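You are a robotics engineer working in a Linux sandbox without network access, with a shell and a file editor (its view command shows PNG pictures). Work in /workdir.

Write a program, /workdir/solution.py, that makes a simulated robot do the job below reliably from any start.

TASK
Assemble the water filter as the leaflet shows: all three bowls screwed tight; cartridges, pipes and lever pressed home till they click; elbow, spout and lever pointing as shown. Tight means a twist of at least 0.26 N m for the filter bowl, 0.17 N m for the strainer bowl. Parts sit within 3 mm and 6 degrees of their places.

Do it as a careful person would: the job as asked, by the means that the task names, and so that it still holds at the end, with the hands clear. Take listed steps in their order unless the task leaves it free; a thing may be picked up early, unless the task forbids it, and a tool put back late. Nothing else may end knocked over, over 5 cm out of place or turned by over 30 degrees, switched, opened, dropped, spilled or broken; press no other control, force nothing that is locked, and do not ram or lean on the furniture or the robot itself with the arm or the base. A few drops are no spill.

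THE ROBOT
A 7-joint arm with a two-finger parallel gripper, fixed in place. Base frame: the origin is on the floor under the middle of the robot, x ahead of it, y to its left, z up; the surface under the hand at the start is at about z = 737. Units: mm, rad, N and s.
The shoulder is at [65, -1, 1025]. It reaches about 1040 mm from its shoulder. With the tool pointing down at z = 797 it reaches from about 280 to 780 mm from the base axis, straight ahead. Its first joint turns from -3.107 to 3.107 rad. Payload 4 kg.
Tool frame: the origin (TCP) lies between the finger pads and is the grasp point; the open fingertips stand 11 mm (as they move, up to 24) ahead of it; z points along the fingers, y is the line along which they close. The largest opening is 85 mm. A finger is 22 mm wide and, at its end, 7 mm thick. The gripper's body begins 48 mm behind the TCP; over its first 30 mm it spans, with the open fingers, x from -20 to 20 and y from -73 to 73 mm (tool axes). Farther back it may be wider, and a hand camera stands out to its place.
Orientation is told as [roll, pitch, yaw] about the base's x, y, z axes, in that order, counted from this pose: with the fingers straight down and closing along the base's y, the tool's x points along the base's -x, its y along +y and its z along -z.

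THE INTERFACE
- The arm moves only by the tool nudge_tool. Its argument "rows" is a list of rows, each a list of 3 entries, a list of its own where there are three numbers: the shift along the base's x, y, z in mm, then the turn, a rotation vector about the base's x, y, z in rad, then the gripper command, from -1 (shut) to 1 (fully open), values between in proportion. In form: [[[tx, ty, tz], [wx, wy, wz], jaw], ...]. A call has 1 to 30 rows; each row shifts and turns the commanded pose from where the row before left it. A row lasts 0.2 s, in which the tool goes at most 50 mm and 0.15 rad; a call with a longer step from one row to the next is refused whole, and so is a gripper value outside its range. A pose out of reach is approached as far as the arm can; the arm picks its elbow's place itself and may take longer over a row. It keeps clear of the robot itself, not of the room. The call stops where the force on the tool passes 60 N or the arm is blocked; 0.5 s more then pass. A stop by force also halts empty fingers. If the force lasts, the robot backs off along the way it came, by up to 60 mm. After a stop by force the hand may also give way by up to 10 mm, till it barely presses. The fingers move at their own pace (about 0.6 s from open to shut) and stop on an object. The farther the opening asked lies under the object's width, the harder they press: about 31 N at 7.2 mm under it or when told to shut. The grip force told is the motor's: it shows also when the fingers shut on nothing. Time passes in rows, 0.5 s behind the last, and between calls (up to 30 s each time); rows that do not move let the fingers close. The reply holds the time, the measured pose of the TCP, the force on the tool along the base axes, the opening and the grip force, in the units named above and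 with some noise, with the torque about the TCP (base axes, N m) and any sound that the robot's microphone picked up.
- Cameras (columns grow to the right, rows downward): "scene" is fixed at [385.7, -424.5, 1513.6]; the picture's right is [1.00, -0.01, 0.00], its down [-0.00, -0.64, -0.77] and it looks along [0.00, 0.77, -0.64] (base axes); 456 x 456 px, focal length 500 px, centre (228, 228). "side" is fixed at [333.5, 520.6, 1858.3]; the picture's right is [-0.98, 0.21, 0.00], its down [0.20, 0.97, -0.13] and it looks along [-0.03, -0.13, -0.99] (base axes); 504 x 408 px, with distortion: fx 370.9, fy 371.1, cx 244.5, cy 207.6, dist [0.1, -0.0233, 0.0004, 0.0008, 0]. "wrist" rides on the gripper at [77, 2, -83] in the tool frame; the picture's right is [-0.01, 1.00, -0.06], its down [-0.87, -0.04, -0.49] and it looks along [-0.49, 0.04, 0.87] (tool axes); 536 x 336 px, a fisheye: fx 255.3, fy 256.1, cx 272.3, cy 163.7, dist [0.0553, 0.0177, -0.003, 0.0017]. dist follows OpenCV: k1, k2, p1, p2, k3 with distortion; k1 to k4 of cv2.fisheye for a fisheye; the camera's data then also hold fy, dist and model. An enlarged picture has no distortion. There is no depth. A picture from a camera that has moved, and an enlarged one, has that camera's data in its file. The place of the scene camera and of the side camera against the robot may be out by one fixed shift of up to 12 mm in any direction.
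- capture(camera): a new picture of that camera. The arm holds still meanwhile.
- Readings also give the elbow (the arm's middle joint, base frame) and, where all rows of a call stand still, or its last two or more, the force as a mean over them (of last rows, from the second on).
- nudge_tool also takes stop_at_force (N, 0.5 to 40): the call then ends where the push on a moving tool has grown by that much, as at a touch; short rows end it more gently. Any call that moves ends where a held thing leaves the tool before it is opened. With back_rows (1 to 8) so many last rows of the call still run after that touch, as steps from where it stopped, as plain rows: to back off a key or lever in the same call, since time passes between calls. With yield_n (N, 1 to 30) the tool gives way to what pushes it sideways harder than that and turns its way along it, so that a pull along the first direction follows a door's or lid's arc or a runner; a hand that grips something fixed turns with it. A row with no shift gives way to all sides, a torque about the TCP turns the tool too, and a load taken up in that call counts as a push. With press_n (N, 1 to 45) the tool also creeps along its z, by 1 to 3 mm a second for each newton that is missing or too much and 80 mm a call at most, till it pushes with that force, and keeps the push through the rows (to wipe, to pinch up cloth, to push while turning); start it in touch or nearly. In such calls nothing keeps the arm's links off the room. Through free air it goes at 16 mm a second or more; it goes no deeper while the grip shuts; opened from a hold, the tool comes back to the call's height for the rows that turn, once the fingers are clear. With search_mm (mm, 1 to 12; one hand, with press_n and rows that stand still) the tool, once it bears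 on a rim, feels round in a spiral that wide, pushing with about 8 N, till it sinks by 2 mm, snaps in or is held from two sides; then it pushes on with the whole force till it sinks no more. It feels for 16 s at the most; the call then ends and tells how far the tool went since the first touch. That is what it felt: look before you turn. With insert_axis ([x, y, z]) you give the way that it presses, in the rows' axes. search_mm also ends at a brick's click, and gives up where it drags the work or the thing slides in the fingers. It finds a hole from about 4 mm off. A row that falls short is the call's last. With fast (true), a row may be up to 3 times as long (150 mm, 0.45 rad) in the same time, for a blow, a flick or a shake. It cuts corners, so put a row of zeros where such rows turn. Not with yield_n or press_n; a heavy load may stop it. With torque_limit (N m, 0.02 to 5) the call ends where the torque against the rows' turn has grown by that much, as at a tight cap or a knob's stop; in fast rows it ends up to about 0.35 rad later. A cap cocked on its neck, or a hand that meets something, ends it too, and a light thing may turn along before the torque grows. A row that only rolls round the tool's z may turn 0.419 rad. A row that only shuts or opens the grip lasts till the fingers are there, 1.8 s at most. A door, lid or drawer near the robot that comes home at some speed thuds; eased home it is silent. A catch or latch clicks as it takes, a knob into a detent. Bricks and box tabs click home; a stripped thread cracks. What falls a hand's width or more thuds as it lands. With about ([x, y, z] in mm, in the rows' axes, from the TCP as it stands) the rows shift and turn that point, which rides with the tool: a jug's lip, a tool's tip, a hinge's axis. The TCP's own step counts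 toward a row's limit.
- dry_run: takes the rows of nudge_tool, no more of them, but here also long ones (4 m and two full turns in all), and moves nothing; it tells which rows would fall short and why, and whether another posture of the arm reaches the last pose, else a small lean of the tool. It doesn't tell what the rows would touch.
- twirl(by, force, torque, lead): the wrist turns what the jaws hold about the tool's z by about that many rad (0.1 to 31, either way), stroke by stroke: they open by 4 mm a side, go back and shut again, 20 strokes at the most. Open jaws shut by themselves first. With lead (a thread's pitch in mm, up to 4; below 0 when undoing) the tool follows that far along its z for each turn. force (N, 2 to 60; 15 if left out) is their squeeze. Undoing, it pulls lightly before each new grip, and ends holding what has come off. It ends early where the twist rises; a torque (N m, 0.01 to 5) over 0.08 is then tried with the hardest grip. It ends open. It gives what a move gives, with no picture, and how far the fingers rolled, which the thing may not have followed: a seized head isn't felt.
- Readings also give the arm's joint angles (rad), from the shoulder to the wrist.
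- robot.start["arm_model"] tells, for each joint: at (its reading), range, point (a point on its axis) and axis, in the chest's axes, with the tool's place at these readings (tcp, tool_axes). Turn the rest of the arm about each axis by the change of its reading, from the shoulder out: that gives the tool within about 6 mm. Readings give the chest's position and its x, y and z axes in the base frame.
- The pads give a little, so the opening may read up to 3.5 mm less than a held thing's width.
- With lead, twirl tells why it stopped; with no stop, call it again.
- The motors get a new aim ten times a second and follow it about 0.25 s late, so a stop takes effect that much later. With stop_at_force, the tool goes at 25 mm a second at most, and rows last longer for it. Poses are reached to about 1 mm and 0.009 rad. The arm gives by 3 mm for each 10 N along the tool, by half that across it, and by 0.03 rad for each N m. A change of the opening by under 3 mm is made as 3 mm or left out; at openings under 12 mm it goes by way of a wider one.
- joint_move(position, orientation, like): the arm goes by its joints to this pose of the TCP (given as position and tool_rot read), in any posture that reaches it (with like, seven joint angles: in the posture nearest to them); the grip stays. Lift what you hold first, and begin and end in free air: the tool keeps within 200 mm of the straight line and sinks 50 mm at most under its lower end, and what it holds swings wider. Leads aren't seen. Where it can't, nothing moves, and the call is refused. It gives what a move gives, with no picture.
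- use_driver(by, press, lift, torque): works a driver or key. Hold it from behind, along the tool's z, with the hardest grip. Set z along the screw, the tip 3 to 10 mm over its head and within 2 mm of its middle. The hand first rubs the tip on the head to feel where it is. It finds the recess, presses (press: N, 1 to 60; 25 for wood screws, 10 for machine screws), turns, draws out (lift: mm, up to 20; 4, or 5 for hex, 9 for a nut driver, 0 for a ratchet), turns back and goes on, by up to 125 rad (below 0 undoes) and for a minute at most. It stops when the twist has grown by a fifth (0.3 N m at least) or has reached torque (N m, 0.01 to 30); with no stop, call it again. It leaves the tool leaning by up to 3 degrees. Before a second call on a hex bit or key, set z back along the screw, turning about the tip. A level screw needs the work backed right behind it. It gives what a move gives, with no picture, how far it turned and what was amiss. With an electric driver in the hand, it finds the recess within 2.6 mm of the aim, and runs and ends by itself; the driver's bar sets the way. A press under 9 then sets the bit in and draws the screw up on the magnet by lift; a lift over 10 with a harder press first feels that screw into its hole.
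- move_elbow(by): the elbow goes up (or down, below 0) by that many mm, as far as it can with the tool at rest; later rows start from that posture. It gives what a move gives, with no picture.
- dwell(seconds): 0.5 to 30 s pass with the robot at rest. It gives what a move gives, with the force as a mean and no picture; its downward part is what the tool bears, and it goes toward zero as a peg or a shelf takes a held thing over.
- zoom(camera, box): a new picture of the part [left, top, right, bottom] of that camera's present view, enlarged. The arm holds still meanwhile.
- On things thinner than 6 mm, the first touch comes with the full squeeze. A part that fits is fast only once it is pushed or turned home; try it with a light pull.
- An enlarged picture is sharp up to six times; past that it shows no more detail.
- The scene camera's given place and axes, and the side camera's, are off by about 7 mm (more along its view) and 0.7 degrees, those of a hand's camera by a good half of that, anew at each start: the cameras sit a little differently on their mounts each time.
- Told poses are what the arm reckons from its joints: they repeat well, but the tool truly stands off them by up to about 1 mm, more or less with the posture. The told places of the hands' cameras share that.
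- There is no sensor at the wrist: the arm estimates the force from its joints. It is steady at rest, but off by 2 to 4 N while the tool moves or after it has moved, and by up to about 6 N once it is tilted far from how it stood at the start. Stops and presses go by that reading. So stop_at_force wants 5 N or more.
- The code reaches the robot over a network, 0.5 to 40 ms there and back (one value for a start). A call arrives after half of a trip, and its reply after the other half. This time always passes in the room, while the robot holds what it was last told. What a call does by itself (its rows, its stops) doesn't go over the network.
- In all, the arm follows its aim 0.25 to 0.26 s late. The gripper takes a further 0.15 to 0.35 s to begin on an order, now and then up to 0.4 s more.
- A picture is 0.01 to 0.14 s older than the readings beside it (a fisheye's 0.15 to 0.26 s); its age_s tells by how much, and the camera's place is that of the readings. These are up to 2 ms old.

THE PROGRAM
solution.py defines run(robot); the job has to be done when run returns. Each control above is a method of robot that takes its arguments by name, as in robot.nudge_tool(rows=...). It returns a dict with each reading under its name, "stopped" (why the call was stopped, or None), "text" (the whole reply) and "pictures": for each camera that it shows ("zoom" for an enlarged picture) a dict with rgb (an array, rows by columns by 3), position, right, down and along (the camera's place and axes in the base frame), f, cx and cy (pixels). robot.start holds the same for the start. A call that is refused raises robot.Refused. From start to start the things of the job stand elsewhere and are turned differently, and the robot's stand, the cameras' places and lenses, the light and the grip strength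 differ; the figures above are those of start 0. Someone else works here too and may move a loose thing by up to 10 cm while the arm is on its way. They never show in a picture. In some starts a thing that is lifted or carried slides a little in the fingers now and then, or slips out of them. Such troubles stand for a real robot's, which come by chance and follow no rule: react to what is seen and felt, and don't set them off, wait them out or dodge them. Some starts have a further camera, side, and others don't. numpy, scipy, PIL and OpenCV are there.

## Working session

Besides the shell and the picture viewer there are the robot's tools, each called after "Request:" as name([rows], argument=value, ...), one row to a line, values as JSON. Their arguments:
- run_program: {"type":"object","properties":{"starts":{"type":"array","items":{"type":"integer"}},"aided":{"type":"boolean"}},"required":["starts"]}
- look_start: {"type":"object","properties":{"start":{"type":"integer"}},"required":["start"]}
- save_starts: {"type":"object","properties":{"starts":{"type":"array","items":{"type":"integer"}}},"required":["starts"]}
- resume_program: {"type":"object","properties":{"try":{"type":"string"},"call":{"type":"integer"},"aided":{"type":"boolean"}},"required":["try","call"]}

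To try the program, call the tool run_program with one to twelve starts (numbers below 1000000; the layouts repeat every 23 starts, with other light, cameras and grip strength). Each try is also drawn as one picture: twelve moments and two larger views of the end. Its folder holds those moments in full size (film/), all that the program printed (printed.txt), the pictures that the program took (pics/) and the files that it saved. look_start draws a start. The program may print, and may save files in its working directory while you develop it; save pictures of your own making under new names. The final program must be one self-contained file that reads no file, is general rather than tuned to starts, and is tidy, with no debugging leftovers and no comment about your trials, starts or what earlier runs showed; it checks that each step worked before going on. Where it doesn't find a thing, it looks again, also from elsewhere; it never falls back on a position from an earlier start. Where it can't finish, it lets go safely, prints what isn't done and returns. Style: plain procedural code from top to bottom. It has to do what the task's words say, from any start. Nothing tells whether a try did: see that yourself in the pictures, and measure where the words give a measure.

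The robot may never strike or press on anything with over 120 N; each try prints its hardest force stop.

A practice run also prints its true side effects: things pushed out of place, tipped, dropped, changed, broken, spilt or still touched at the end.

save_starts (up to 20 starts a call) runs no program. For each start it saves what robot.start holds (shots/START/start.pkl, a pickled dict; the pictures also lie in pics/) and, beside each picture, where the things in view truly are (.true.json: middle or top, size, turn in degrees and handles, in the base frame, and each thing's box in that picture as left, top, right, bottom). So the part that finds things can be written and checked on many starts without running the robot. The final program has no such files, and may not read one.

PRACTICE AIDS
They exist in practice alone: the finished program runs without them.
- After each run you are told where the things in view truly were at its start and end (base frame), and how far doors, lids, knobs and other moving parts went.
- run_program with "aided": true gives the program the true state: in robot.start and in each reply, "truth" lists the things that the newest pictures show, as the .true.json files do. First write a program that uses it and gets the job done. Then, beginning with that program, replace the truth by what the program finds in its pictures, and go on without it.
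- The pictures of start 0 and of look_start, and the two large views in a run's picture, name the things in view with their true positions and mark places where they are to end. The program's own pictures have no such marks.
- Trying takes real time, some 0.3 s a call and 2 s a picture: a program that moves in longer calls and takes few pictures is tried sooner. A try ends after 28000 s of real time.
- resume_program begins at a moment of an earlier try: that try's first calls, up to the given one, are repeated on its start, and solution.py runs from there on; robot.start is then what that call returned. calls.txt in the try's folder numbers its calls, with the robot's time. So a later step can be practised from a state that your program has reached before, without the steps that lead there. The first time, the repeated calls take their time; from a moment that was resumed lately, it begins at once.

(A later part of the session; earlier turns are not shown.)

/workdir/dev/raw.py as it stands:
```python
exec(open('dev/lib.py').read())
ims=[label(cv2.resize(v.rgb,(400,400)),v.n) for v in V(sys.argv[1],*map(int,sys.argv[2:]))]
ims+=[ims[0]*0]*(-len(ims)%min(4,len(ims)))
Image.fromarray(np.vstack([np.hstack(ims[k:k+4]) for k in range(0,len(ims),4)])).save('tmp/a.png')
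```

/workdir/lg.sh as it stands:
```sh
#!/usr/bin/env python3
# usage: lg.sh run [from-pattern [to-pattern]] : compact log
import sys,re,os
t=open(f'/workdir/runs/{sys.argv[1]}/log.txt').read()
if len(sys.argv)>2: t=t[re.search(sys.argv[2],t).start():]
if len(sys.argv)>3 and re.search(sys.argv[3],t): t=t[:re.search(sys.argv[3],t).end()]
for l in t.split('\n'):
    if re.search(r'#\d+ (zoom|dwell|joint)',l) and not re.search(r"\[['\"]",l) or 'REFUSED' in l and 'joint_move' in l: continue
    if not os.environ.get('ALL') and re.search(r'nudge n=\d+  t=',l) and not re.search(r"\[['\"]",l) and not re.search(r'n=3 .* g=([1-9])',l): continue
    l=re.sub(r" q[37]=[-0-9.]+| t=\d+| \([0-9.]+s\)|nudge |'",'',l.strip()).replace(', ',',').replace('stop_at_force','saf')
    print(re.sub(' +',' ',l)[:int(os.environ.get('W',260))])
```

```bash
cd /workdir && cat src/90_steps.py
```

```text
# ---------------------------------------------------------------- the leaflet's steps

def step(kind, place, how, mouth, rest_at, home=DECK, over=None, yaws=(), top=None, pitch=None, twist=None):
    """A part's seat. Its foot meets the seat at the height `mouth`, may be let go at `rest_at` and ends at `home`;
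    before that it has to pass `over` what stands there. `top` is where the part may be pushed from above."""
    return Record(kind=kind, place=place[:2], how=how, mouth=mouth, rest_at=rest_at, home=home, over=over or mouth,
                  yaws=yaws, top=top, pitch=pitch, twist=twist)


STEPS = [
    step("seal ring", NECKS[0], "lay", 48.8, 39, top=(0, 0, 4)),
    step("seal ring", NECKS[1], "lay", 48.8, 39, top=(0, 0, 4)),
    step("white cartridge", NECKS[0], "click", 48.8, 44, top=(0, 0, 95)),
    step("black cartridge", NECKS[1], "click", 48.8, 44, top=(0, 0, 95)),
    step("filter bowl", NECKS[0], "screw", 48.8, 43.5, 37.8, over=128, pitch=3.0, twist=0.26),
    step("filter bowl", NECKS[1], "screw", 48.8, 43.5, 37.8, over=128, pitch=3.0, twist=0.26),
    step("strainer gauze", STRAINER_NECK, "stand", 44.7, 33.5),
    step("strainer bowl", STRAINER_NECK, "screw", 44.7, 38.5, 32.7, over=77, pitch=2.5, twist=0.17),
    step("link pipe", COLLETS[1:3].mean(0), "click", 53, 37, yaws=(0, np.pi), top=(0, 0, 62)),
    step("inlet elbow", COLLETS[0], "click", 53, 37, yaws=(np.pi,), top=(0, 0, 56)),
    step("tap lever", VALVE, "click", 50.5, 43, 39, yaws=(-np.pi / 2,), top=(0, 0, 21)),
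    step("curved spout", COLLETS[3], "click", 53, 37, yaws=(0,), top=(30, 0, 156)),
]
DOWN = [0, 0, -1]


def seat_pose(job, seat, height, yaw=0.0):
    return job.manifold @ pose(np.array([*seat.place, height]) * job.scale, turn(Z * yaw))


def bumps(job, part, poses):
    """For each pose of a part on the manifold: infinite where it would touch another part, else zero."""
    return np.where(gaps_of(job, part.kind.balls, np.array(poses), ("manifold", part.name)) < 2, np.inf, 0.0)


def seat_goals(job, part, seat):
    """The poses in which a part may be put on its seat, and what each costs: one that points can be turned later."""
    if len(seat.yaws) != 1:
        return [seat_pose(job, seat, seat.rest_at, yaw) for yaw in seat.yaws or np.arange(24) * np.pi / 12], 0.0
    off = np.arange(-11, 13) * np.pi / 12
    goals = [seat_pose(job, seat, seat.rest_at, yaw) for yaw in seat.yaws[0] + off]
    return goals, np.where(off == 0, 0.0, 0.6 + 0.15 * np.abs(off) + bumps(job, part, goals))


def foot_height(job, where):
    return (where[2, 3] - job.level) / job.scale


def yaw_of(job, where):
    return bearing((inverse(job.manifold) @ where)[:3, 0])


def yaw_missing(job, seat, where):
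    """The turn that would make a part point as the leaflet shows."""
    return min((wrap(yaw - yaw_of(job, where)) for yaw in seat.yaws), key=abs, default=0.0)


def press(job, depth):
    """Pushes down on what should go that deep, harder and harder up to 50 N. True if it clicks.

    The arm gives upward and outward under the push, so its aim goes on well past the part's home and leans inward.
    It ends early where the pads slide down the part, which might turn it.
    """
    set_jaws(job, 0.0)
    start, before, inward, unloaded = job.aim, job.clicks, -unit(job.tool[:3, 3] * [1, 1, 0]), job.force[2]
    ends = max(depth, 0) + np.array([15, 25, 35, 45])
    for first, last in zip([0, *ends], ends):
        way = [shifted(start, inward * 0.22 * max(far - depth + 2, 0) - Z * far)
               for far in np.arange(first, last, 1.25)]
        if not follow(job, way, braced=True, stop_at_force=float(np.clip(50 + unloaded - job.force[2], 5, 40))):
            break
        if job.clicks > before or start[2, 3] - job.tool[2, 3] > depth + 3.5:
            break
    glide(job, shifted(job.tool, 0.5 * Z))
    return job.clicks > before


def line_up(job, seat):
    """Holds the part over its seat, with both freshly measured. Gives the yaw to lower it at, or None."""
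    for attempt in range(2):
        goal = hover(job, *seat_goals(job, job.held, seat), (seat.over - seat.rest_at) * job.scale + 24)
        if goal is None:
            return None
        yaw, middle = yaw_of(job, goal), on_manifold(job, [seat.place[0] * 0.7, 0, 45])
        if track_manifold(job, [snap(job, goal[:3, 3], 120)] + second_view(job, middle, 130)):
            return yaw
        if attempt == 0 and not refind_manifold(job):
            return None
    return yaw


def ease_over(job, seat, yaw):
    """Works a ring, which the grip makes oval, over the neck's rim: first the side by one finger, then the other."""
    way = [shifted(seat_pose(job, seat, seat.mouth + height, yaw), job.tool[:3, 1] * aside) @ inverse(job.within)
           for aside, height in ((1.5, 1), (1.5, -2), (-1.5, -2), (-1.5, -4.5), (0, -4.5))]
    follow(job, np.repeat(way, 3, 0))


def put_on_seat(job, seat):
    """Sets the held part on its seat. False if it won't go.

    Where it bears on the rim, the hand feels for the way in; the later attempts also begin a little to each side.
    Feeling may snap a part home, so it is the last resort for one that has yet to be turned.
    """
    entered = seat.mouth - 0.4 * (seat.mouth - seat.rest_at)
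    for attempt in range(5):
        yaw = line_up(job, seat)
        if yaw is None:
            return False
        aside = heading(2.1 * attempt) * (1.1 if attempt > 1 else 0.0)
        high, near, close, goal = (shifted(seat_pose(job, seat, height, yaw), aside)
                                   for height in (seat.over + 8, seat.mouth + 10, seat.mouth + 3, seat.rest_at))
        free = lead_to(job, high, stop_at_force=9)
        if free and seat.over > seat.mouth:
            free = lead_to(job, near, stop_at_force=9) and see_in_hand(job)
        if free and lead_to(job, close, stop_at_force=9):
            if seat.how == "lay":
                ease_over(job, seat, yaw)
            smooth = lead_to(job, goal, 1.0, stop_at_force=7)
            feel_from = 0 if seat.how == "screw" else 1 if abs(yaw_missing(job, seat, goal)) < 0.08 else 3
            if foot_height(job, held_pose(job)) > entered and seat.how != "lay" and attempt >= feel_from:
                stand_still(job, 2, press_n=8, insert_axis=DOWN, search_mm=3)
            if foot_height(job, held_pose(job)) < entered and seat.yaws and not smooth:
                glide(job, shifted(job.tool, Z * min(goal[2, 3] - held_pose(job)[2, 3], 0)), 1.0, stop_at_force=14)
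                see_in_hand(job)
            if foot_height(job, held_pose(job)) < entered and np.linalg.norm((held_pose(job) - goal)[:2, 3]) < 6:
                return True
        glide(job, shifted(job.tool, Z * (seat.over + 15 - foot_height(job, held_pose(job))) * job.scale), 10)
    return False


def pick_up(job, part, goals, extra):
    """Finds a loose part and lifts it, in a grip that suits one of some poses. Gives the move begun, or None."""
    if not locate(job, part):
        part.tries += 1
        return None
    moves = plan_moves(job, part, goals, extra)
    if not moves and goals and part.tries:
        make_room(job, part)
    moves = [move for move in moves[:8] if move.cost < moves[0].cost + 2]
    move = moves[2 * (part.tries + part.misses) % len(moves)] if moves else None
    if move is None or not grasp(job, part, move.start, move.grip):
        part.tries += 1
        part.blanks.append(part.last)
        return None
    low = job.tool
    lifted = glide(job, shifted(job.aim, way_out(low) * 60), 10, stop_at_force=12)
    if (not lifted or "ring" in part.name) and not see_in_hand(job):
        give_up_for_lost(job)
    elif not lifted:
        glide(job, low, stop_at_force=9)
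        let_go(job)
    part.tries, part.blanks = (0, []) if job.held else (part.tries + 1, part.blanks)
    return move if job.held else None


def make_room(job, part):
    """Lays aside the loose part that is nearest to one that can't be gripped."""
    others = [other for other in job.parts.values() if other.pose is not None and other is not part
              and not (other.seated or other.racked or other.name == "pipe rack")]
    for other in sorted(others, key=lambda other: np.linalg.norm(other.last - part.last)):
        move = np.linalg.norm(other.last - part.last) < 170 and pick_up(job, other, [], 0.0)
        if move:
            lay_down(job, move.goal)
            return


def bring(job, part, seat):
    """Takes a loose part to its seat, or a stage nearer to it. A push fit that is held true is pressed home at once."""
    move = pick_up(job, part, *seat_goals(job, part, seat))
    clicks = job.clicks
    if move and move.final and put_on_seat(job, seat):
        where = held_pose(job)
        if seat.how == "click" and held_true(move.grip) and abs(yaw_missing(job, seat, where)) < 0.04:
            press(job, (foot_height(job, where) - seat.home) * job.scale)
            part.tries += 1
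        let_go(job)
        part.seated, part.fast = True, seat.how == "click" and job.clicks > clicks
    elif job.held:
        part.misses += move.final
        lay_down(job, None if move.final else move.goal)


def held_true(grip):
    """Whether a grip takes a part by its flanks, over its foot, so that it neither swivels nor tips under a push."""
    return abs(grip.hold[1, 1]) > 0.8 and abs(grip.point[0]) < 12


def examine(job, part, seat):
    """Measures how a part sits on its seat. False if it isn't seen there."""
    for _ in range(2):
        views = close_views(job, part) + second_view(job, part.last, part.kind.size + 40)
        if track_manifold(job, [snap(job, part.pose[:3, 3], 150)]) or not refind_manifold(job):
            break
    height = np.clip(foot_height(job, part.pose), seat.home, seat.mouth)
    where = seat_pose(job, seat, height, yaw_of(job, part.pose))
    poses = [where @ pose(axes=turn(Z * 0.08 * k)) for k in sorted(range(-5, 6), key=abs)] if seat.yaws else [where]
    if seat.how in ("lay", "stand"):
        poses += [spun @ pose(axes=turn(Y * lean)) for spun in spins(where, 16) for lean in (0.17, 0.34)]
    shifts = (lattice((0, 1), (0, 1), (seat.home, seat.mouth + 3, 1.5)) - Z * height) * job.scale
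    others = screens_for(job, part.name)
    where, share = fit_among(views, part.kind, poses, shifts, (1, 1, 3, 0.03, 0.03, 0.1), others, pose(where[:3, 3]))
    if seat.how == "lay":
        flat = fit_pose(views, part.kind, seat_pose(job, seat, seat.home), (1, 1, 0.5, 0.005, 0.005, 0.001), others)
        where, share = flat if flat[1] > max(share - 0.1, SURE) else (where, share)
    seen = share > (SURE if seat.how == "lay" else 0.5)
    if seen:
        set_pose(job, part, where)
    return seen


def sits_right(job, part, seat):
    """Whether a part is seen in its place. Height counts for less where it shows badly or a click vouches for it."""
    off = (part.pose - seat_pose(job, seat, seat.home))[:3, 3] * [1, 1, 0.5 if seat.how in ("lay", "click") else 1]
    upright = angle_between(part.pose[:3, 2], Z) < 0.08
    return np.linalg.norm(off) < 2.6 and upright and abs(yaw_missing(job, seat, part.pose)) < 0.1


def plan_turn(job, part, seat):
    """A grip of a part on its seat, and the poses by which it turns toward where it should point; or None."""
    grips, plans = grips_of(job, part), []
    start, missing = yaw_of(job, part.pose), yaw_missing(job, seat, part.pose)
    for angle in (missing, missing - np.sign(missing) * 2 * np.pi):
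        turns = np.linspace(0, angle, int(abs(angle) / 0.12) + 2)
        way = [part.pose] + [seat_pose(job, seat, seat.rest_at, start + yaw) for yaw in turns]
        if bumps(job, part, way[2:]).any():
            continue
        costs = np.maximum.accumulate(grip_costs(job, part, grips, way))[2:] + abs(angle) / 6
        short = np.abs(angle - turns[1:]) + (turns[1:] != angle)
        costs += 2 * np.add.outer(short, [not held_true(grip) for grip in grips])
        end, grip = np.unravel_index(costs.argmin(), costs.shape)
        plans.append(Record(cost=costs.min(), grip=grips[grip], way=np.array(way[1:end + 3])))
    return min((plan for plan in plans if np.isfinite(plan.cost)), key=lambda plan: plan.cost, default=None)


def point_and_press(job, part, seat):
    """Turns a part that stands loose on its seat, and presses it home once it points right. True if it clicks."""
    plan, clicked = plan_turn(job, part, seat), False
    if plan is None or not grasp(job, part, part.pose, plan.grip):
        return False
    follow(job, plan.way @ inverse(job.within), torque_limit=0.6)
    for _ in range(3):
        if job.reply["stopped"] or not see_in_hand(job):
            break
        missing = yaw_missing(job, seat, held_pose(job))
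        if not 0.025 < abs(missing) < 0.2:
            if abs(missing) < 0.2 and held_true(plan.grip):
                clicked = press(job, (foot_height(job, held_pose(job)) - seat.home) * job.scale)
            break
        glide(job, turned_about(job.aim, plan.way[-1, :3, 3], Z * missing), torque_limit=0.6)
    let_go(job)
    part.seated = True
    return clicked


def push_from_above(job, part, seat):
    """Pushes a part home with the fingertips: shut for a push fit, astride the neck for a ring. True if it clicks."""
    top, opening = carry(part.pose, np.multiply(seat.top, job.scale)), 0.0
    if seat.how == "lay":
        top, opening = seat_pose(job, seat, seat.mouth + 8)[:3, 3], 44.4 * job.scale + 3
    tools = np.array(spins(pose(top + Z * (fingertip(opening) + 3), FINGERS_DOWN), 24))
    costs = pose_costs(job, part, tools, opening) + 20 * np.abs(tools[:, :3, 0] @ part.pose[:3, 2])
    tool, clicked = tools[costs.argmin()], False
    set_jaws(job, opening)
    if np.isinf(costs.min()) or not travel(job, shifted(tool, 30 * Z)):
        return False
    if glide(job, tool, 10, stop_at_force=9):
        if seat.how == "lay":
            glide(job, shifted(tool, Z * ((seat.home - seat.mouth - 3) * job.scale - 3)), 1.0, stop_at_force=14)
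            set_jaws(job, opening + 16)
        else:
            clicked = press(job, (foot_height(job, part.pose) - seat.home) * job.scale + 3)
    rise(job)
    return clicked


def clear_sweep(job, part, place, width):
    """With the fingers down round a part: the pose where the longest clear roll begins, and how long that is."""
    tools = np.array(spins(pose(place, FINGERS_DOWN), 120))
    clear = np.isfinite(pose_costs(job, part, tools, width, -3.5)) & (np.abs(joints_for(job.arm, tools)[0][:, 6]) < 2.7)
    runs = [np.argmin(np.roll(clear, -k)) for k in range(len(tools))]
    return tools[np.argmax(runs)], (max(runs) - 1) * 2 * np.pi / len(tools)


def screw_tight(job, part, seat):
    """Screws a bowl down stroke by stroke: briskly while it runs free, then slowly till it resists.

    In the slow part the hand also bears down, so that the manifold doesn't turn along. As the reading wavers, the bowl
    has to stand well over the twist asked three or four times in a row. Where the pads or the manifold slip at less,
    the twist is told by how far the reading falls as the fingers open.
    """
    width, lead = 2 * part.kind.radius - 1, seat.pitch / (2 * np.pi)
    top = seat_pose(job, seat, foot_height(job, part.pose))[:3, 3] + Z * part.kind.height
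    start, sweep = clear_sweep(job, part, top + Z * (fingertip(width) - 20), width)
    free = (foot_height(job, part.pose) - seat.home - 1.5) * job.scale / lead
    set_jaws(job, width + 10)
    if sweep < 0.5 or not travel(job, shifted(start, 45 * Z)):
        return False

    def roll(first, last, pace, limit, bear=0.0):
        """Rolls down the thread or back; gives how far into the stroke the hand then is."""
        angles = np.linspace(first, last, int(abs(last - first) / pace) + 2)[1:]
        for some in np.array_split(angles, len(angles) // 28 + 1):
            way = [start @ pose(Z * (max(a, first) * lead + bear), turn(Z * a)) for a in some]
            if not follow(job, way, braced=True, torque_limit=limit):
                break
        return some.mean() + wrap(bearing((inverse(start) @ job.tool)[:3, 0]) - some.mean())

    tight, balks, ready = False, 0, glide(job, start, 12, stop_at_force=9)
    while ready and not tight:
        set_jaws(job, width - 3)
        angle = roll(0.0, min(free, sweep), 0.145, seat.twist + 0.3) if free > 0.1 else 0.0
        if angle < sweep - 0.1:
            set_jaws(job, 0.0)
            angle = roll(angle, sweep - 0.05, 0.04, seat.twist + 0.1, 5)
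        balked, proof = angle < 0.25, 0
        while "torque" in str(job.reply["stopped"]) and not tight:
            last = min(angle + (0.1 if proof or balked else 0.2), sweep + 0.03)
            before, angle = angle, roll(angle, last, 0.008, seat.twist + 0.25, 6)
            proof += 1.5 if angle - before < 0.05 else 1
            tight = proof >= 4 and "torque" in str(job.reply["stopped"])
        twist = job.reply["moment"][2]
        set_jaws(job, width + 10)
        twist -= job.reply["moment"][2]
        balks = balks + 1 if balked or twist > seat.twist + 0.05 else 0
        tight = tight or balks == 3 or twist > seat.twist + 0.22
        free -= max(angle, 0.5)
        if not tight:
            ready = free > -20 and roll(angle, 0.0, 0.145, 1.0) < 0.1
            start = start @ pose(Z * angle * lead)
    rise(job)
    return tight


def fasten(job, part, seat):
    """Does what a part that is on its seat still needs. True if it clicked or came tight."""
    if seat.how == "screw":
        return screw_tight(job, part, seat)
    part.tries += 1
    if seat.yaws and (part.tries % 2 or abs(yaw_missing(job, seat, part.pose)) > 0.06):
        return point_and_press(job, part, seat)
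    if seat.how == "click" or seat.how == "lay" and part.tries < 3:
        return push_from_above(job, part, seat)
    part.seated, part.tries = False, 0
    return False


def check_seat(job, part, seat):
    """Looks whether a part that was left on its seat, or lost over it, is there."""
    if part.pose is None:
        set_pose(job, part, seat_pose(job, seat, seat.rest_at, *seat.yaws[:1]))
    part.seated = True
    if not (examine(job, part, seat) or examine(job, part, seat)):
        part.seated, part.strayed = False, True
        set_pose(job, part, None)


def do_step(job, seat):
    """Carries out one step of the leaflet, with fresh tries till it is seen to have worked. False if it never is."""
    parts = [part for part in job.parts.values() if seat.kind in part.name and not part.seated]
    for _ in range(14):
        part = min(parts, key=lambda part: (not part.seated, part.tries, not part.strayed))
        if part.pose is None and part.tries > 1:
            break
        if part.seated:
            part.fast = fasten(job, part, seat) or part.fast
        else:
            bring(job, part, seat)
        lost = part.pose is None and part.last is not None
        if part.seated or lost and np.linalg.norm((part.last - seat_pose(job, seat, 0)[:3, 3])[:2]) < 25:
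            check_seat(job, part, seat)
        if part.seated and sits_right(job, part, seat) and (part.fast or seat.how in ("lay", "stand")):
            return True
    return False


def stand_clear(job):
    """Puts down what is held and takes the open hand up and away from the work."""
    if job.held:
        lay_down(job)
    glide(job, shifted(job.aim, Z * max(job.level + 260 - job.tool[2, 3], 1)), stop_at_force=12)
    set_jaws(job, FULL_OPENING)


def run(robot):
    job, left = begin(robot), list(STEPS)
    try:
        views = learn_room(job)
        if not views:
            job = begin(robot)
            views = learn_room(job)
        if views:
            take_stock(job, views)
            while left and do_step(job, left[0]):
                left.pop(0)
    except robot.Refused as refusal:
        print("The robot refused a call:", refusal)
    stand_clear(job)
    print("Not done: " + ", ".join(seat.kind for seat in left) if left else "The water filter is assembled.")
```

```bash
cd /workdir && python dev/story.py 027_start64 | sed -E 's/T\([^)]*\) ?//g' | cut -c1-900; python dev/story.py 027_start65 | sed -E 's/T\([^)]*\) ?//g' | cut -c1-1200; ls runs | tail -14
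```

```text
== 027_start64
0 ok @54  P0.3 put E33.3/0
1 ok @96  P0.4 put E33.2/0
2 ok @136  P0.8 put pressT E32.9/0
3 ok @177  P1.4 put pressF E42.3/0 #224FORCE60 pressT push E33.1/0
4 ok @234  p1.9 lay P0.5 put E44.3/0 screwT E37.8/0
5 FAIL @338  P0.4 #356left lost NOPLAN NOPLAN room NOPLAN room NOPLAN room iiii p8.5 P3.8 P4.0 P4.2 P4.3 P3.8 P3.9 P4.8 P5.8
== 027_start65
0 ok @54  P0.1 put E33.1/0
1 ok @94  P0.2 put E33.1/0
2 ok @134  P0.6 put pressT E33.1/0
3 ok @177  P0.8 put pressT E32.7/0
4 ok @219  P2.3 reach! g! P0.5 put E45.6/0 screwT E38.3/0
5 ok @309  p1.8 lay P0.4 put E45.3/0 screwT E38.0/0
6 ok @413  P0.1 put E32.9/0
7 ok @450  P1.3 put E37.1/0 screwT E32.3/0
8 ok @542  P1.0 put E34.5/0 pressT push E33.9/1
9 ok @595  p3.2 lay P1.2 put E34.7/0 pp E35.0/0 pressT push E33.4/0
10 FAIL @695  P4.3 put pressT E39.8/0 pp E39.1/0 pp E40.7/0 pp E40.0/0 pp E39.8/0 pressF pp E40.0/0 pp E39.7/0 pp E40.1/0 pp E39.7/0 pp E40.2/0 pp E39.8/0 pp E40.1/0 pp E39.8/0 pp E40.0/0
025_start43
026_start36
027_start58
027_start59
027_start60
027_start61
027_start62
027_start63
027_start64
027_start65
027_start66
027_start67
027_start68
027_start70
```

View /workdir/runs/027_start64/film.png

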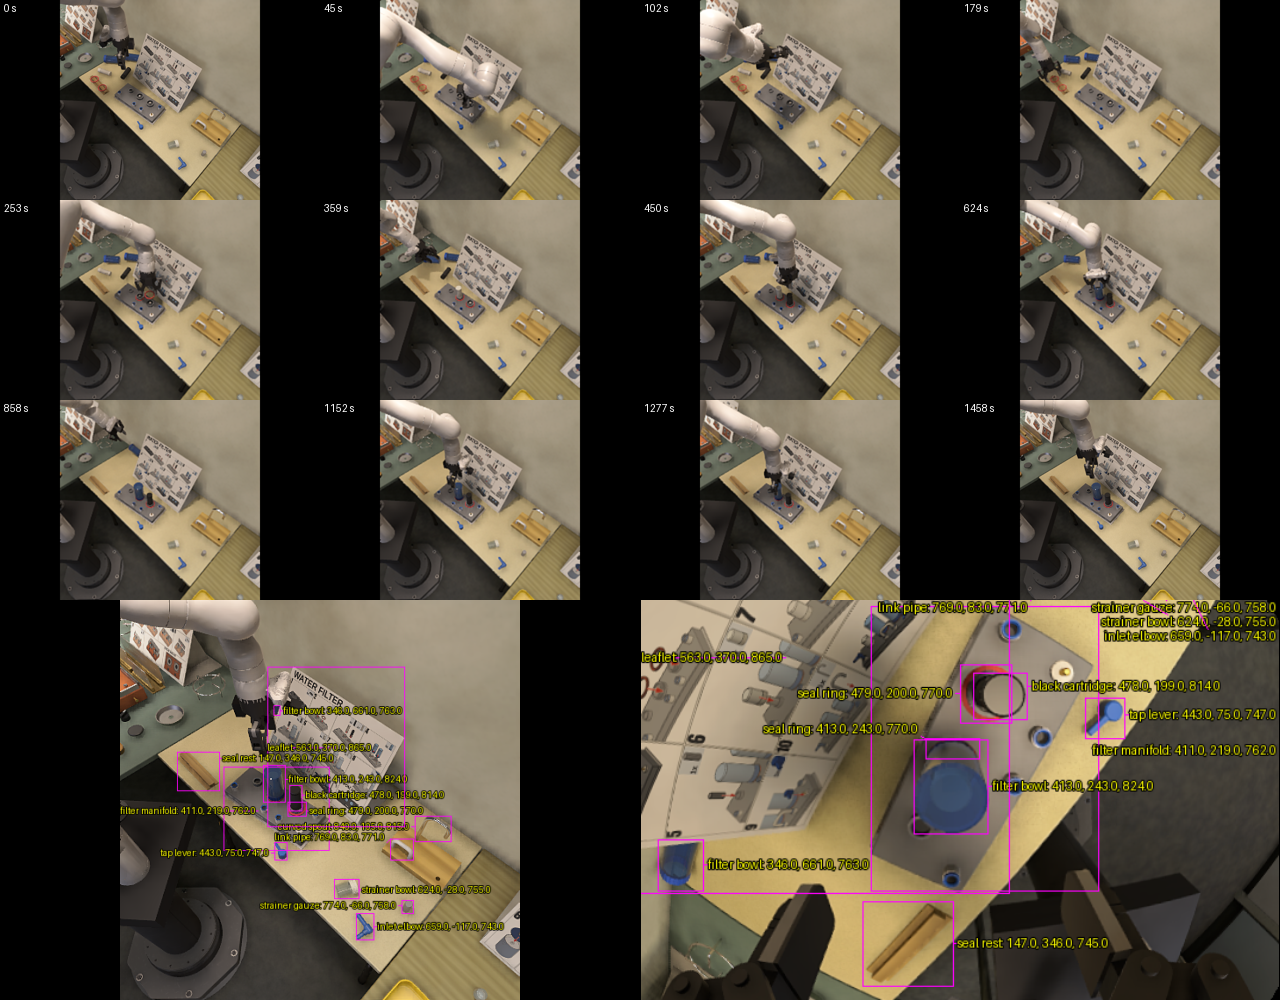

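```bash
cd /workdir && W=190 ./lg.sh 027_start64 'checkpoint 5' 'STEP 5' 2>/dev/null | head -150
```

```text
checkpoint 5 338 real 1739
fit fit_near v[344,347] q=0.84 d=[ 0.4 -0.6 0. ] rot=[0.0,0.01,-0.0]
fit fit_near v[344,347] q=0.73 d=[-2.6 -0.7 -0.4] rot=[0.0,0.01,0.01]
> plan_moves filter bowl 2 [(0.4,tilt 60 w 51,True)] @347
fit reach_for v[351] q=0.86 d=[ 0.2 0.4 -0. ] rot=[0.0,0.0,0.0]
#352 n=6 {saf: 9} p=[195.8,559.7,767.0] F=[0.4,-0.6,1.6] M=[0.14,-0.06,-0.12] w=73.6 g=0.1 
#353 n=3 p=[195.9,559.7,767.2] F=[0.11,-0.52,1.07] M=[0.12,0.01,-0.24] w=51.2 g=30.3 
#354 n=6 {saf: 12} p=[196.3,559.1,827.7] F=[0.3,0.3,-1.7] M=[-0.03,0.05,-0.1] w=51.2 g=30.3 
#356 n=15 p=[262.4,426.1,910.1] F=[-1.3,1.2,1.0] M=[-0.2,-0.15,-0.01] w=42.3 g=0.1 [stopped in row 15: the held thing left the tool; the commanded pose is now the measured one]
> travel False @356
> see_in_hand False @357
> give_up_for_lost None @358
> hover None @358
> put_on_seat False @358
fit fit_near v[367,370,373] q=0.84 d=[ 0.6 2.5 -1.1] rot=[0.0,0.0,-0.06]
fit fit_near v[367,370,373] q=0.65 d=[ 9.3 -6.2 -1.1] rot=[0.01,0.01,-0.07]
> plan_moves filter bowl 2 [] @373
fit fit_near v[379,382,385] q=0.84 d=[ 0. -0. 0.1] rot=[0.0,0.0,0.0]
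fit fit_near v[379,382,385] q=0.72 d=[-2.1 1.9 0.2] rot=[0.01,0.01,0.01]
> plan_moves filter bowl 2 [] @385
> make_room filter bowl 2 None @385
fit fit_near v[391,394,397] q=0.85 d=[ 0.1 0.1 -0.1] rot=[-0.0,-0.0,0.0]
fit fit_near v[391,394,397] q=0.71 d=[-1.9 2.2 0.2] rot=[0.02,0.02,0.01]
> plan_moves filter bowl 2 [] @397
> make_room filter bowl 2 None @397
fit fit_near v[403,406,409] q=0.85 d=[ 0. -0.2 -0.1] rot=[0.0,0.0,-0.0]
fit fit_near v[403,406,409] q=0.73 d=[-2.2 1.8 -0.1] rot=[0.01,0.01,0.01]
> plan_moves filter bowl 2 [] @409
> make_room filter bowl 2 None @409
fit fit_near v[415,418,421] q=0.84 d=[-0.1 0.1 0. ] rot=[0.0,0.0,0.0]
fit fit_near v[415,418,421] q=0.72 d=[-2.2 2.1 0.1] rot=[0.01,0.01,0.01]
> inspect filter bowl 2 False @421
fit fit_near v[427,430,433] q=0.84 d=[-1.6 2.3 -1. ] rot=[0.0,0.0,-0.01]
fit fit_near v[427,430,433] q=0.68 d=[-3.7 4.4 -0.8] rot=[0.01,0.01,-0.01]
> inspect filter bowl 2 False @433
fit fit_near v[436,439,442] q=0.41 d=[-5.9 -2.5 -0.3] rot=[-0.01,-0.01,-0.0]
fit fit_near v[436,439,442] q=0.35 d=[-2.7 2.6 0.2] rot=[-0.03,-0.03,-0.01]
fit fit_any_way v[436,439,442] q=0.84 d=[-0.2 -0.4 0.5] rot=[-0.04,-0.04,-0.04]
fit fit_any_way v[436,439,442] q=0.84 d=[-0.5 -0.6 3.2] rot=[-0.01,-0.01,-0.0]
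fit fit_any_way v[436,439,442] q=0.84 d=[-0.2 -0.8 2.2] rot=[-0.02,-0.02,0.0]
fit fit_any_way v[436,439,442] q=0.84 d=[-0.5 -0.9 2.5] rot=[-0.0,-0.0,-0.02]
fit fit_any_way v[436,439,442] q=0.84 d=[-0.7 -0.6 0. ] rot=[0.0,0.0,-0.04]
fit fit_any_way v[436,439,442] q=0.84 d=[-0.5 -0.8 2.4] rot=[-0.02,-0.02,-0.02]
fit fit_near v[436,439,442] q=0.84 d=[ 0. -0. 0.1] rot=[-0.0,-0.0,-0.0]
fit fit_near v[436,439,442] q=0.71 d=[-2.1 1.9 0.4] rot=[0.01,0.01,0.01]
> inspect filter bowl 2 False @442
fit fit_near v[461,464,467] q=0.85 d=[ 0.5 0.3 -0.8] rot=[0.0,0.0,-0.01]
fit fit_near v[461,464,467] q=0.71 d=[-1.6 2.3 -0.5] rot=[0.02,0.02,-0.0]
> inspect filter bowl 2 False @467
fit fit_near v[472,475,478] q=0.81 d=[ 0.7 -0.8 0.6] rot=[-0.0,0.0,0.0]
> plan_moves filter bowl 2 [(8.5,tilt 145 w 51,False)] @478
fit reach_for v[483] q=0.73 d=[-0.3 -0.5 0. ] rot=[0.0,-0.0,0.0]
#484 n=6 {saf: 9} p=[425.8,247.3,844.3] F=[2.2,0.3,2.3] M=[0.01,0.03,-0.16] w=73.3 g=0.1 
#485 n=3 p=[426.8,246.6,845.9] F=[3.02,0.3,2.6] M=[-0.43,0.19,-0.19] w=51.2 g=30.4 
#486 n=6 {saf: 12} p=[426.6,246.6,845.9] F=[3.6,2.0,0.5] M=[-0.31,0.27,-0.04] w=51.2 g=30.1 ["stopped in row 2: the force on the tool changed by as much as was asked; the commanded pose now 
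fit see_in_hand v[488,489] q=0.75 d=[-0.1 0.1 0.6] rot=[-0.0,-0.0,0.0]
fit see_in_hand v[488,489] q=0.75 d=[-0.2 0.1 0.7] rot=[-0.0,-0.0,0.0]
#490 n=1 {saf: 9} p=[426.7,246.6,845.9] F=[3.0,2.5,0.6] M=[-0.18,0.27,-0.08] w=51.2 g=30.1 
fit fit_near v[498,501,504] q=0.75 d=[0.6 0.2 0.3] rot=[0.0,-0.0,0.0]
fit fit_any_way v[498,501,504] q=0.86 d=[ 0.2 -1.1 2.9] rot=[0.0,0.01,-0.0]
fit fit_any_way v[498,501,504] q=0.86 d=[-0.5 -0.1 0.6] rot=[-0.0,0.0,-0.0]
fit fit_any_way v[498,501,504] q=0.86 d=[1.5 1.4 0.2] rot=[0.01,-0.01,-0.0]
fit fit_any_way v[498,501,504] q=0.86 d=[0.2 0.1 1.5] rot=[-0.01,0.0,-0.0]
fit fit_any_way v[498,501,504] q=0.86 d=[ 1.5 1.4 -1.1] rot=[0.01,-0.03,-0.0]
fit fit_any_way v[498,501,504] q=0.86 d=[0.5 0.2 2.7] rot=[0.03,-0.01,-0.0]
fit fit_near v[498,501,504] q=0.86 d=[ 0. 0. -0.] rot=[-0.0,0.0,-0.0]
> plan_moves filter bowl 2 [(3.8,tilt 5 w 51,True)] @504
fit reach_for v[508] q=0.85 d=[-0.4 0.1 0. ] rot=[-0.0,0.0,0.0]
#509 n=6 {saf: 9} p=[424.8,245.6,859.3] F=[0.4,-0.3,3.3] M=[0.1,0.03,0.04] w=74.0 g=0.0 
#510 n=3 p=[425.0,245.2,859.6] F=[0.86,-0.76,3.6] M=[0.07,0.01,0.02] w=50.8 g=24.9 
#511 n=6 {saf: 12} p=[423.3,244.6,859.3] F=[-3.0,-1.2,2.7] M=[0.12,-0.12,-0.04] w=50.8 g=30.7 ["stopped in row 2: the force on the tool changed by as much as was asked; the commanded pose no
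fit see_in_hand v[513,514] q=0.85 d=[-0.1 -0.1 0.2] rot=[-0.0,0.0,0.0]
fit see_in_hand v[513,514] q=0.83 d=[-0. -0.1 0.4] rot=[-0.0,0.0,0.0]
#515 n=1 {saf: 9} p=[423.4,244.7,859.4] F=[-6.9,-2.8,3.9] M=[0.15,-0.2,0.04] w=50.8 g=30.4 
fit fit_near v[523,526,529] q=0.86 d=[-0.1 0.1 -0. ] rot=[0.0,-0.01,-0.0]
> plan_moves filter bowl 2 [(4.0,tilt 5 w 51,True)] @529
fit reach_for v[533] q=0.78 d=[-0.1 -0. 0. ] rot=[-0.0,0.0,0.0]
#534 n=5 {saf: 9} p=[423.8,244.4,858.8] F=[0.6,-1.9,1.9] M=[0.31,0.0,-0.1] w=74.0 g=0.0 
#535 n=3 p=[423.8,244.1,859.0] F=[0.53,-2.12,1.89] M=[0.28,0.02,-0.08] w=51.7 g=26.1 
#536 n=7 {saf: 12} p=[421.9,245.8,858.8] F=[-2.1,1.3,-0.5] M=[0.21,0.03,-0.19] w=51.7 g=25.9 ["stopped in row 2: the force on the tool changed by as much as was asked; the commanded pose now
fit see_in_hand v[538,539] q=0.79 d=[ 0.2 -0. -0.1] rot=[0.0,0.0,-0.0]
fit see_in_hand v[538,539] q=0.79 d=[ 0.3 -0.1 0. ] rot=[0.0,0.0,-0.0]
#540 n=1 {saf: 9} p=[422.0,245.8,858.8] F=[-5.1,2.6,-0.4] M=[0.18,0.02,-0.28] w=51.7 g=25.9 
fit fit_near v[548,551,554] q=0.86 d=[ 0.2 -0.2 0.1] rot=[0.0,0.0,-0.0]
> plan_moves filter bowl 2 [(4.2,tilt 0 w 51,True)] @554
fit reach_for v[558] q=0.81 d=[ 0. -0.2 0. ] rot=[-0.0,0.0,0.0]
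#559 n=6 {saf: 9} p=[421.0,245.5,858.7] F=[-0.3,-0.9,2.8] M=[0.31,-0.07,0.03] w=74.5 g=0.2 
#560 n=3 p=[421.2,246.0,858.8] F=[-0.51,-0.78,2.85] M=[0.38,-0.17,0.02] w=51.2 g=30.5 
#561 n=7 {saf: 12} p=[419.4,245.4,859.0] F=[-3.6,-1.8,1.5] M=[0.23,-0.04,0.12] w=51.2 g=30.1 ["stopped in row 2: the force on the tool changed by as much as was asked; the commanded pose now
fit see_in_hand v[563,564] q=0.80 d=[0.1 0.1 0.2] rot=[-0.0,0.0,0.0]
fit see_in_hand v[563,564] q=0.83 d=[0.3 0. 0.6] rot=[-0.0,0.0,0.0]
#565 n=1 {saf: 9} p=[419.4,245.4,859.0] F=[-6.5,-3.1,1.6] M=[0.3,-0.13,0.12] w=51.2 g=30.5 
fit fit_near v[573,576,579] q=0.86 d=[ 0.2 -0. -0.3] rot=[-0.0,-0.01,-0.0]
> plan_moves filter bowl 2 [(4.3,tilt 5 w 51,True)] @579
fit reach_for v[583] q=0.80 d=[-0.2 -0. 0. ] rot=[-0.0,-0.0,-0.0]
#584 n=5 {saf: 9} p=[419.4,245.5,859.3] F=[-1.5,-0.1,2.1] M=[0.13,-0.17,-0.04] w=74.0 g=0.1 
#585 n=3 p=[419.3,245.1,859.6] F=[-1.62,-0.97,2.01] M=[0.2,-0.19,-0.04] w=51.7 g=25.9 
#586 n=6 {saf: 12} p=[417.6,245.1,859.7] F=[-5.0,-2.5,0.1] M=[0.44,-0.28,-0.06] w=51.7 g=25.8 ["stopped in row 2: the force on the tool changed by as much as was asked; the commanded pose no
fit see_in_hand v[588,589] q=0.83 d=[-0.1 -0. 0.4] rot=[-0.0,0.01,0.0]
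fit see_in_hand v[588,589] q=0.84 d=[-0. -0. 0.7] rot=[-0.0,0.01,0.0]
#590 n=1 {saf: 9} p=[417.6,245.1,859.7] F=[-8.2,-2.8,0.1] M=[0.46,-0.4,-0.08] w=51.7 g=25.4 
fit fit_near v[598,601,604] q=0.86 d=[-0. -0.2 -0. ] rot=[-0.0,-0.0,-0.0]
> plan_moves filter bowl 2 [(3.8,tilt 5 w 51,True)] @604
fit reach_for v[608] q=0.80 d=[ 0.2 -0.1 -0. ] rot=[0.0,0.0,-0.0]
#609 n=5 {saf: 9} p=[417.6,245.8,859.5] F=[-0.5,-1.6,2.4] M=[0.26,-0.09,0.03] w=74.5 g=0.1 
#610 n=3 p=[417.4,245.5,859.7] F=[-0.13,-2.02,1.87] M=[0.37,-0.01,0.0] w=51.7 g=25.0 
#611 n=6 {saf: 12} p=[417.1,245.0,859.8] F=[-2.3,-2.9,1.7] M=[0.45,-0.06,0.16] w=51.7 g=25.1 ["stopped in row 2: the force on the tool changed by as much as was asked; the commanded pose now
fit see_in_hand v[613,614] q=0.81 d=[-0.2 0.2 0.2] rot=[0.0,0.0,0.0]
fit see_in_hand v[613,614] q=0.81 d=[-0.2 0.1 0.4] rot=[0.0,0.0,-0.0]
#615 n=1 {saf: 9} p=[417.2,245.0,859.8] F=[-3.2,-4.1,1.7] M=[0.5,-0.11,0.16] w=51.7 g=25.1 
fit fit_near v[623,626,629] q=0.88 d=[-0.5 0.2 -0.1] rot=[0.0,-0.01,-0.0]
> plan_moves filter bowl 2 [(3.9,tilt 0 w 51,True)] @629
fit reach_for v[633] q=0.82 d=[ 0.3 -0.1 0. ] rot=[0.0,0.0,-0.0]
#634 n=5 {saf: 9} p=[416.9,245.0,859.3] F=[-0.8,-0.4,2.1] M=[0.15,-0.15,0.14] w=74.5 g=0.1 
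#635 n=3 p=[416.8,244.7,859.5] F=[-0.91,-0.38,2.11] M=[0.1,-0.16,0.11] w=51.7 g=28.1 
#636 n=7 {saf: 12} p=[415.8,244.7,859.3] F=[-3.7,-0.2,0.9] M=[-0.04,-0.33,0.19] w=51.7 g=28.0 ["stopped in row 2: the force on the tool changed by as much as was asked; the commanded pose no
fit see_in_hand v[638,639] q=0.83 d=[-0.1 -0.1 0.1] rot=[0.0,0.0,0.0]
fit see_in_hand v[638,639] q=0.82 d=[-0.2 -0.1 0.2] rot=[0.0,0.0,0.0]
#640 n=1 {saf: 9} p=[415.9,244.7,859.3] F=[-6.6,-0.6,1.0] M=[-0.01,-0.32,0.16] w=51.7 g=27.8 
fit fit_near v[648,651,654] q=0.85 d=[ 0.1 -0.3 -0.3] rot=[-0.0,-0.0,-0.0]
> plan_moves filter bowl 2 [(4.8,tilt 0 w 51,True)] @654
fit reach_for v[658] q=0.83 d=[ 0. -0.1 -0. ] rot=[-0.0,-0.0,0.0]
#659 n=6 {saf: 9} p=[416.4,244.8,859.0] F=[-2.0,-0.3,3.5] M=[0.14,-0.22,0.12] w=72.4 g=0.1 
#660 n=3 p=[416.4,244.7,859.0] F=[-2.14,-0.11,2.67] M=[0.01,-0.17,0.04] w=51.7 g=25.0 
#661 n=7 {saf: 12} p=[414.6,244.0,859.2] F=[-5.5,-2.0,1.5] M=[0.16,-0.37,0.15] w=51.7 g=24.9 ["stopped in row 2: the force on the tool changed by as much as was asked; the commanded pose now
fit see_in_hand v[663,664] q=0.79 d=[0.1 0.2 0.1] rot=[-0.0,0.01,0.0]
fit see_in_hand v[663,664] q=0.81 d=[0.2 0.2 0.4] rot=[-0.0,0.01,-0.0]
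#665 n=1 {saf: 9} p=[414.6,244.1,859.2] F=[-7.9,-3.5,1.4] M=[0.19,-0.38,0.23] w=51.7 g=24.6 
fit fit_near v[673,676,679] q=0.85 d=[ 0. 0.1 -0.3] rot=[-0.0,-0.0,-0.0]
> plan_moves filter bowl 2 [(5.8,tilt 5 w 51,True)] @679
fit reach_for v[683] q=0.78 d=[ 0. -0.1 0. ] rot=[-0.0,-0.0,0.0]
#684 n=5 {saf: 9} p=[413.8,243.8,859.4] F=[1.0,-0.5,0.3] M=[0.27,0.07,0.12] w=74.5 g=0.1 
#685 n=3 p=[413.8,243.8,859.6] F=[0.99,-0.43,0.65] M=[0.29,0.03,0.13] w=51.2 g=24.7 
#686 n=6 {saf: 12} p=[412.1,243.3,859.7] F=[-2.4,-1.2,-1.1] M=[0.13,0.01,-0.01] w=51.2 g=30.5 ["stopped in row 2: the force on the tool changed by as much as was asked; the commanded pose no
fit see_in_hand v[688,689] q=0.83 d=[-0. 0.1 0.1] rot=[0.0,0.0,-0.0]
fit see_in_hand v[688,689] q=0.84 d=[-0.1 0.1 0.2] rot=[0.0,0.01,0.0]
#690 n=1 {saf: 9} p=[412.2,243.3,859.7] F=[-5.1,-2.6,-1.1] M=[0.11,0.0,0.03] w=51.2 g=30.6 
STEP 5
```

```bash
cd /workdir && cat src/75_stock.py
```

```text
# ---------------------------------------------------------------- keeping track of the parts

PIPES = {"link pipe": pose((-50, -30, 4)), "curved spout": pose((-40.5, 35, 4), turn(Y * 0.025))}  # in the rack
ARCHES = {"link pipe": np.array([0, 0, 35]), "curved spout": np.array([32, 0, 117])}  # what shows of them standing
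FLAT = (3, 3, 0.05, 0.001, 0.001, 0.05)  # the freedom of a thing that only slides on the table
NEAR_BY = lattice((-9, 10, 3), (-9, 10, 3), (0, 1))  # the shifts at which a thing is sought round its last place
SEEN = 0.45  # the least share of its outline by which a thing counts as seen
SURE = 0.62  # the share at which there is no need to look elsewhere


def solids_at(kind, where):
    return [Record(round=solid.round, half=solid.half, into=solid.into @ inverse(where)) for solid in kind.solids]


def set_pose(job, part, where):
    """Notes where a part is; None while it is held or lost. A ring is the same either way up."""
    if where is not None and "ring" in part.name and where[2, 2] < 0:
        where = turned_about(where, carry(where, part.kind.middle), np.pi * where[:3, 0])
    part.pose = where
    job.solids[part.name] = [] if where is None else solids_at(part.kind, where)
    if where is not None:
        part.last = carry(where, part.kind.middle)


def screens_for(job, name):
    """All that may hide the thing of this name."""
    others = [other for other in ("manifold", *job.parts) if other != name]
    return job.screens + [solid for other in others for solid in job.solids.get(other, [])]


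def swivelled(kind, where, angles):
    return [turned_about(where, carry(where, kind.middle), Z * angle) for angle in angles]


def set_manifold(job, where):
    """Notes where the manifold is, and with it the parts that sit on it."""
    for part in job.parts.values():
        if part.seated:
            set_pose(job, part, where @ inverse(job.manifold) @ part.pose)
    job.manifold = where
    job.solids["manifold"] = solids_at(job.kinds["manifold"], where)


def track_manifold(job, views):
    """Follows a small shift of the manifold. False if the views don't show it."""
    kind = job.kinds["manifold"]
    where, share = fit_among(views, kind, swivelled(kind, job.manifold, (0, -0.03, 0.03, -0.06, 0.06)),
                             NEAR_BY, FLAT, screens_for(job, "manifold"))
    if share > SEEN:
        set_manifold(job, pose([*where[:2, 3], job.level], frame(Z, where[:3, 0])))
    return share > SEEN


def refind_manifold(job):
    """Looks for the manifold from above, within a hand's width of where it was."""
    kind = job.kinds["manifold"]
    for lean in (0.35, 0.0):
        toward = Z - lean * job.worktop[:3, 1]
        view = look_at(job, on_manifold(job, 45 * Z), 260, 400, toward)
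        if view and not track_manifold(job, [view]):
            where, share = fit_among([view], kind, swivelled(kind, job.manifold, np.arange(-0.8, 0.8, 0.03)),
                                     lattice((-105, 106, 3), (-105, 106, 3), (0, 1)), FLAT, job.screens)
            if share > 0.35:
                set_manifold(job, where)
        view = look_at(job, on_manifold(job, 45 * Z), 160, 250, toward)
        if view and track_manifold(job, [view]):
            return True
    return False


def align_scene_camera(job):
    """Corrects the scene camera's pose, by the manifold as the hand's camera has measured it."""
    kind, told = job.kinds["manifold"], camera_pose(job.lenses["scene"])
    for places, radius, reach in (([0], 220, 45), ([-80, 80], 100, 3)):
        views = [snap_from_afar(job, on_manifold(job, (x, 0, 45)), radius) for x in places]
        shifts = lattice((-reach, reach + 1, 1.5), (-reach, reach + 1, 1.5), (0, 1)) @ told[:3, :3].T
        where, share = fit_among(views, kind, [job.manifold], shifts, (3, 3, 6, 0.006, 0.006, 0.006),
                                 screens_for(job, "manifold"), told)
        job.corrections["scene"] = inverse(told) @ job.manifold @ inverse(where) @ views[0].pose
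    job.scene_aligned = share > SEEN


def taken(job, part, where):
    """Whether something else is known to stand where a part would be."""
    points = carry(where, part.kind.balls[:, :3])
    depths = [distance_to(solid, points) for solid in screens_for(job, part.name) + job.solids["leaflet"]]
    return not part.racked and (np.min(depths, 0) < -1).mean() > 0.3


def leads_in(job, part, views):
    """The poses at which a part may be in some views, the likeliest first. A stray one may lie on top of something."""
    kind = part.kind
    rests = kind.rests if part.strayed else [kind.rests[k] for k in kind.usual]
    others = job.screens + job.solids["manifold"] if part.name == "pipe rack" else screens_for(job, part.name)
    found = [lead for view in views for lead in search(job, view, kind, rests, others)]
    for view in views if part.strayed else []:
        raised = search(job, view, kind, [shifted(lie, 30 * Z) for lie in rests], job.screens)
        found += [(0.9 * merit, where) for merit, where in raised
                  if gaps_of(job, kind.balls, where[None], (part.name,))[0] < 10 and not taken(job, part, where)]
    leads = []
    for merit, where in sorted(found, key=lambda lead: -lead[0]):
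        if merit > 0.36 and all(np.linalg.norm(carry(where - lead, kind.middle)) > 20 for lead in leads):
            leads.append(where)
    return leads


def note_lead(job, part, where):
    """Notes where a loose part is; the rack takes its pipes along."""
    set_pose(job, part, where)
    if part.name == "pipe rack" and where is not None:
        for name, place in PIPES.items():
            if job.parts[name].racked:
                set_pose(job, job.parts[name], where @ pose(place[:3, 3] * job.scale, place[:3, :3]))


def take_stock(job, views):
    """Finds all the parts roughly, the plainest to see first."""
    job.kinds = kit_shapes(job.scale)
    for name in ("pipe rack", *PIPES, "seal ring 1", "seal ring 2", "filter bowl 1", "filter bowl 2", "black cartridge",
                 "inlet elbow", "tap lever", "white cartridge", "strainer gauze", "strainer bowl"):
        job.parts[name] = Record(name=name, kind=job.kinds[name.rstrip(" 12")], pose=None, last=None, blanks=[],
                                 racked=name in PIPES, strayed=False, seated=False, fast=False, tries=0, misses=0)
    set_manifold(job, job.manifold)
    for part in job.parts.values():
        if not part.racked:
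            note_lead(job, part, next(iter(leads_in(job, part, views)), None))
    align_scene_camera(job)
    locate(job, job.parts["pipe rack"])
    del job.solids["unseen"]


def note_rail(job, part, view):
    """Notes the piece of rail on which a ring rests, by the run of the edges that show through the ring."""
    flat, _ = top_view(view, pose(part.pose[:3, 3]), (-20, -20), (20, 20), 0.5)
    back, right = np.gradient(flat, axis=(0, 1))
    inside = np.hypot(*np.mgrid[-20:20:0.5, -20:20:0.5]) < 19 * job.scale
    across = np.angle(((right + 1j * back) ** 2)[inside].sum()) / 2
    rail = pose(part.pose[:3, 3], turn(Z * across))
    job.solids["rail of " + part.name] = [box(rail, (-10, -48, -20), (10, 48, 0)),
                                          box(rail, (-22, -48, -20), (22, 48, -8))]


def close_views(job, part):
    """Views of a part from near by: two, or three of a stray one."""
    middle, size, inward = part.last, part.kind.size, -unit(part.last * [1, 1, 0])
    sides = [Z + 0.6 * np.cross(Z, inward)] * (part.strayed and not part.seated) + [Z + 0.6 * inward, Z]
    if part.name in PIPES and part.pose[2, 2] > 0.7:
        front = part.pose[:3, 1] * np.sign(part.pose[:3, 1] @ inward)
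        middle, size = carry(part.pose, ARCHES[part.name] * job.scale), 60
        sides = [Z + 0.9 * front + side * part.pose[:3, 0] for side in (-0.6, 0.6)]
    others = screens_for(job, part.name)
    views = [look_at(job, middle, size + 25, max(210, 2.6 * size), side, screens=others) for side in sides]
    return [view for view in views if view]


def fit_near(job, views, part, where):
    """As fit_pose, for a loose part whose pose is roughly known, perhaps end for end."""
    kind, guesses = part.kind, [where]
    if part.name == "pipe rack" or kind.round and abs(where[2, 2]) < 0.9:
        guesses.append(turned_about(where, carry(where, kind.middle), np.pi * where[:3, 0 if kind.round else 2]))
    fits = [fit_among(views, kind, swivelled(kind, guess, (0, -0.1, 0.1, -0.2, 0.2)), NEAR_BY,
                      (10, 10, 1, 0.03, 0.03, 0.3), screens_for(job, part.name)) for guess in guesses]
    return max(fits, key=lambda fit: fit[1])


def inspect(job, part, sightings):
    """Measures a loose part's pose from near by. True if it is plain to see.

    If it is seen at all, it is added to the sightings, and counts for less where grips have come up blank.
    """
    views = close_views(job, part)
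    if not views:
        return False
    where, share = fit_near(job, views, part, part.pose)
    if part.strayed and share < 0.8:
        odd = fit_near(job, views, part, fit_any_way(job, views, part)[0])
        if odd[1] > max(share + 0.05, 0.55) and not taken(job, part, odd[0]):
            where, share = odd
    if share < SEEN:
        return False
    note_lead(job, part, where)
    if "ring" in part.name and 7 < where[2, 3] - job.level < 20:
        note_rail(job, part, views[-1])
    sightings.append((share - 0.06 * sum(np.linalg.norm(blank - part.last) < 25 for blank in part.blanks), where))
    return sightings[-1][0] > SURE


def recheck(job, view):
    """Finds anew those loose parts that a view no longer shows where they were."""
    missing = []
    for part in job.parts.values():
        if part.pose is not None and not part.seated and not part.racked:
            others, points = screens_for(job, part.name), carry(part.pose, part.kind.spots)
            if shows(view, points, others, 15).mean() > 0.7:
                if fit_pose([view], part.kind, part.pose, ON_TABLE, others)[1] < 0.38:
                    missing.append((part, part.pose))
    for part, _ in missing:
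        set_pose(job, part, None)
    for part, before in missing:
        leads = [lead for lead in leads_in(job, part, [view])
                 if np.linalg.norm(carry(lead, part.kind.middle) - part.last) < 130]
        note_lead(job, part, next(iter(leads), before))


def locate(job, part):
    """Measures where a loose part is now, and looks farther and farther round if it isn't where it was."""
    last, sightings = part.last, []
    view = None if last is None else look_at(job, last, 215, 380, screens=job.screens)
    if view:
        recheck(job, view)
    if part.pose is not None and inspect(job, part, sightings):
        return True
    if part.racked and locate(job, job.parts["pipe rack"]) and (inspect(job, part, sightings) or sightings):
        return True
    part.racked = False
    for lean in (None, 0.0, 0.45):
        if lean is None:
            views = [] if last is None else [look_at(job, last, 215, 380, screens=job.screens)]
        else:
            views, part.strayed = overview(job, lean), True
        for where in leads_in(job, part, [view for view in views if view])[:2 if lean is None else 4]:
            note_lead(job, part, where)
            if inspect(job, part, sightings):
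                return True
    note_lead(job, part, max(sightings, key=lambda sighting: sighting[0], default=(0, None))[1])
    return part.pose is not None
```

```bash
cd /workdir && python dev/raw.py 027_start64 361 364 367 370 373 2>&1 | tail -3; ls runs/027_start64 | grep -E "v03(5|6|7)" 
```

```text
v0351.pkl
v0361.pkl
v0364.pkl
v0367.pkl
v0370.pkl
v0373.pkl
v0376.pkl
v0379.pkl
```

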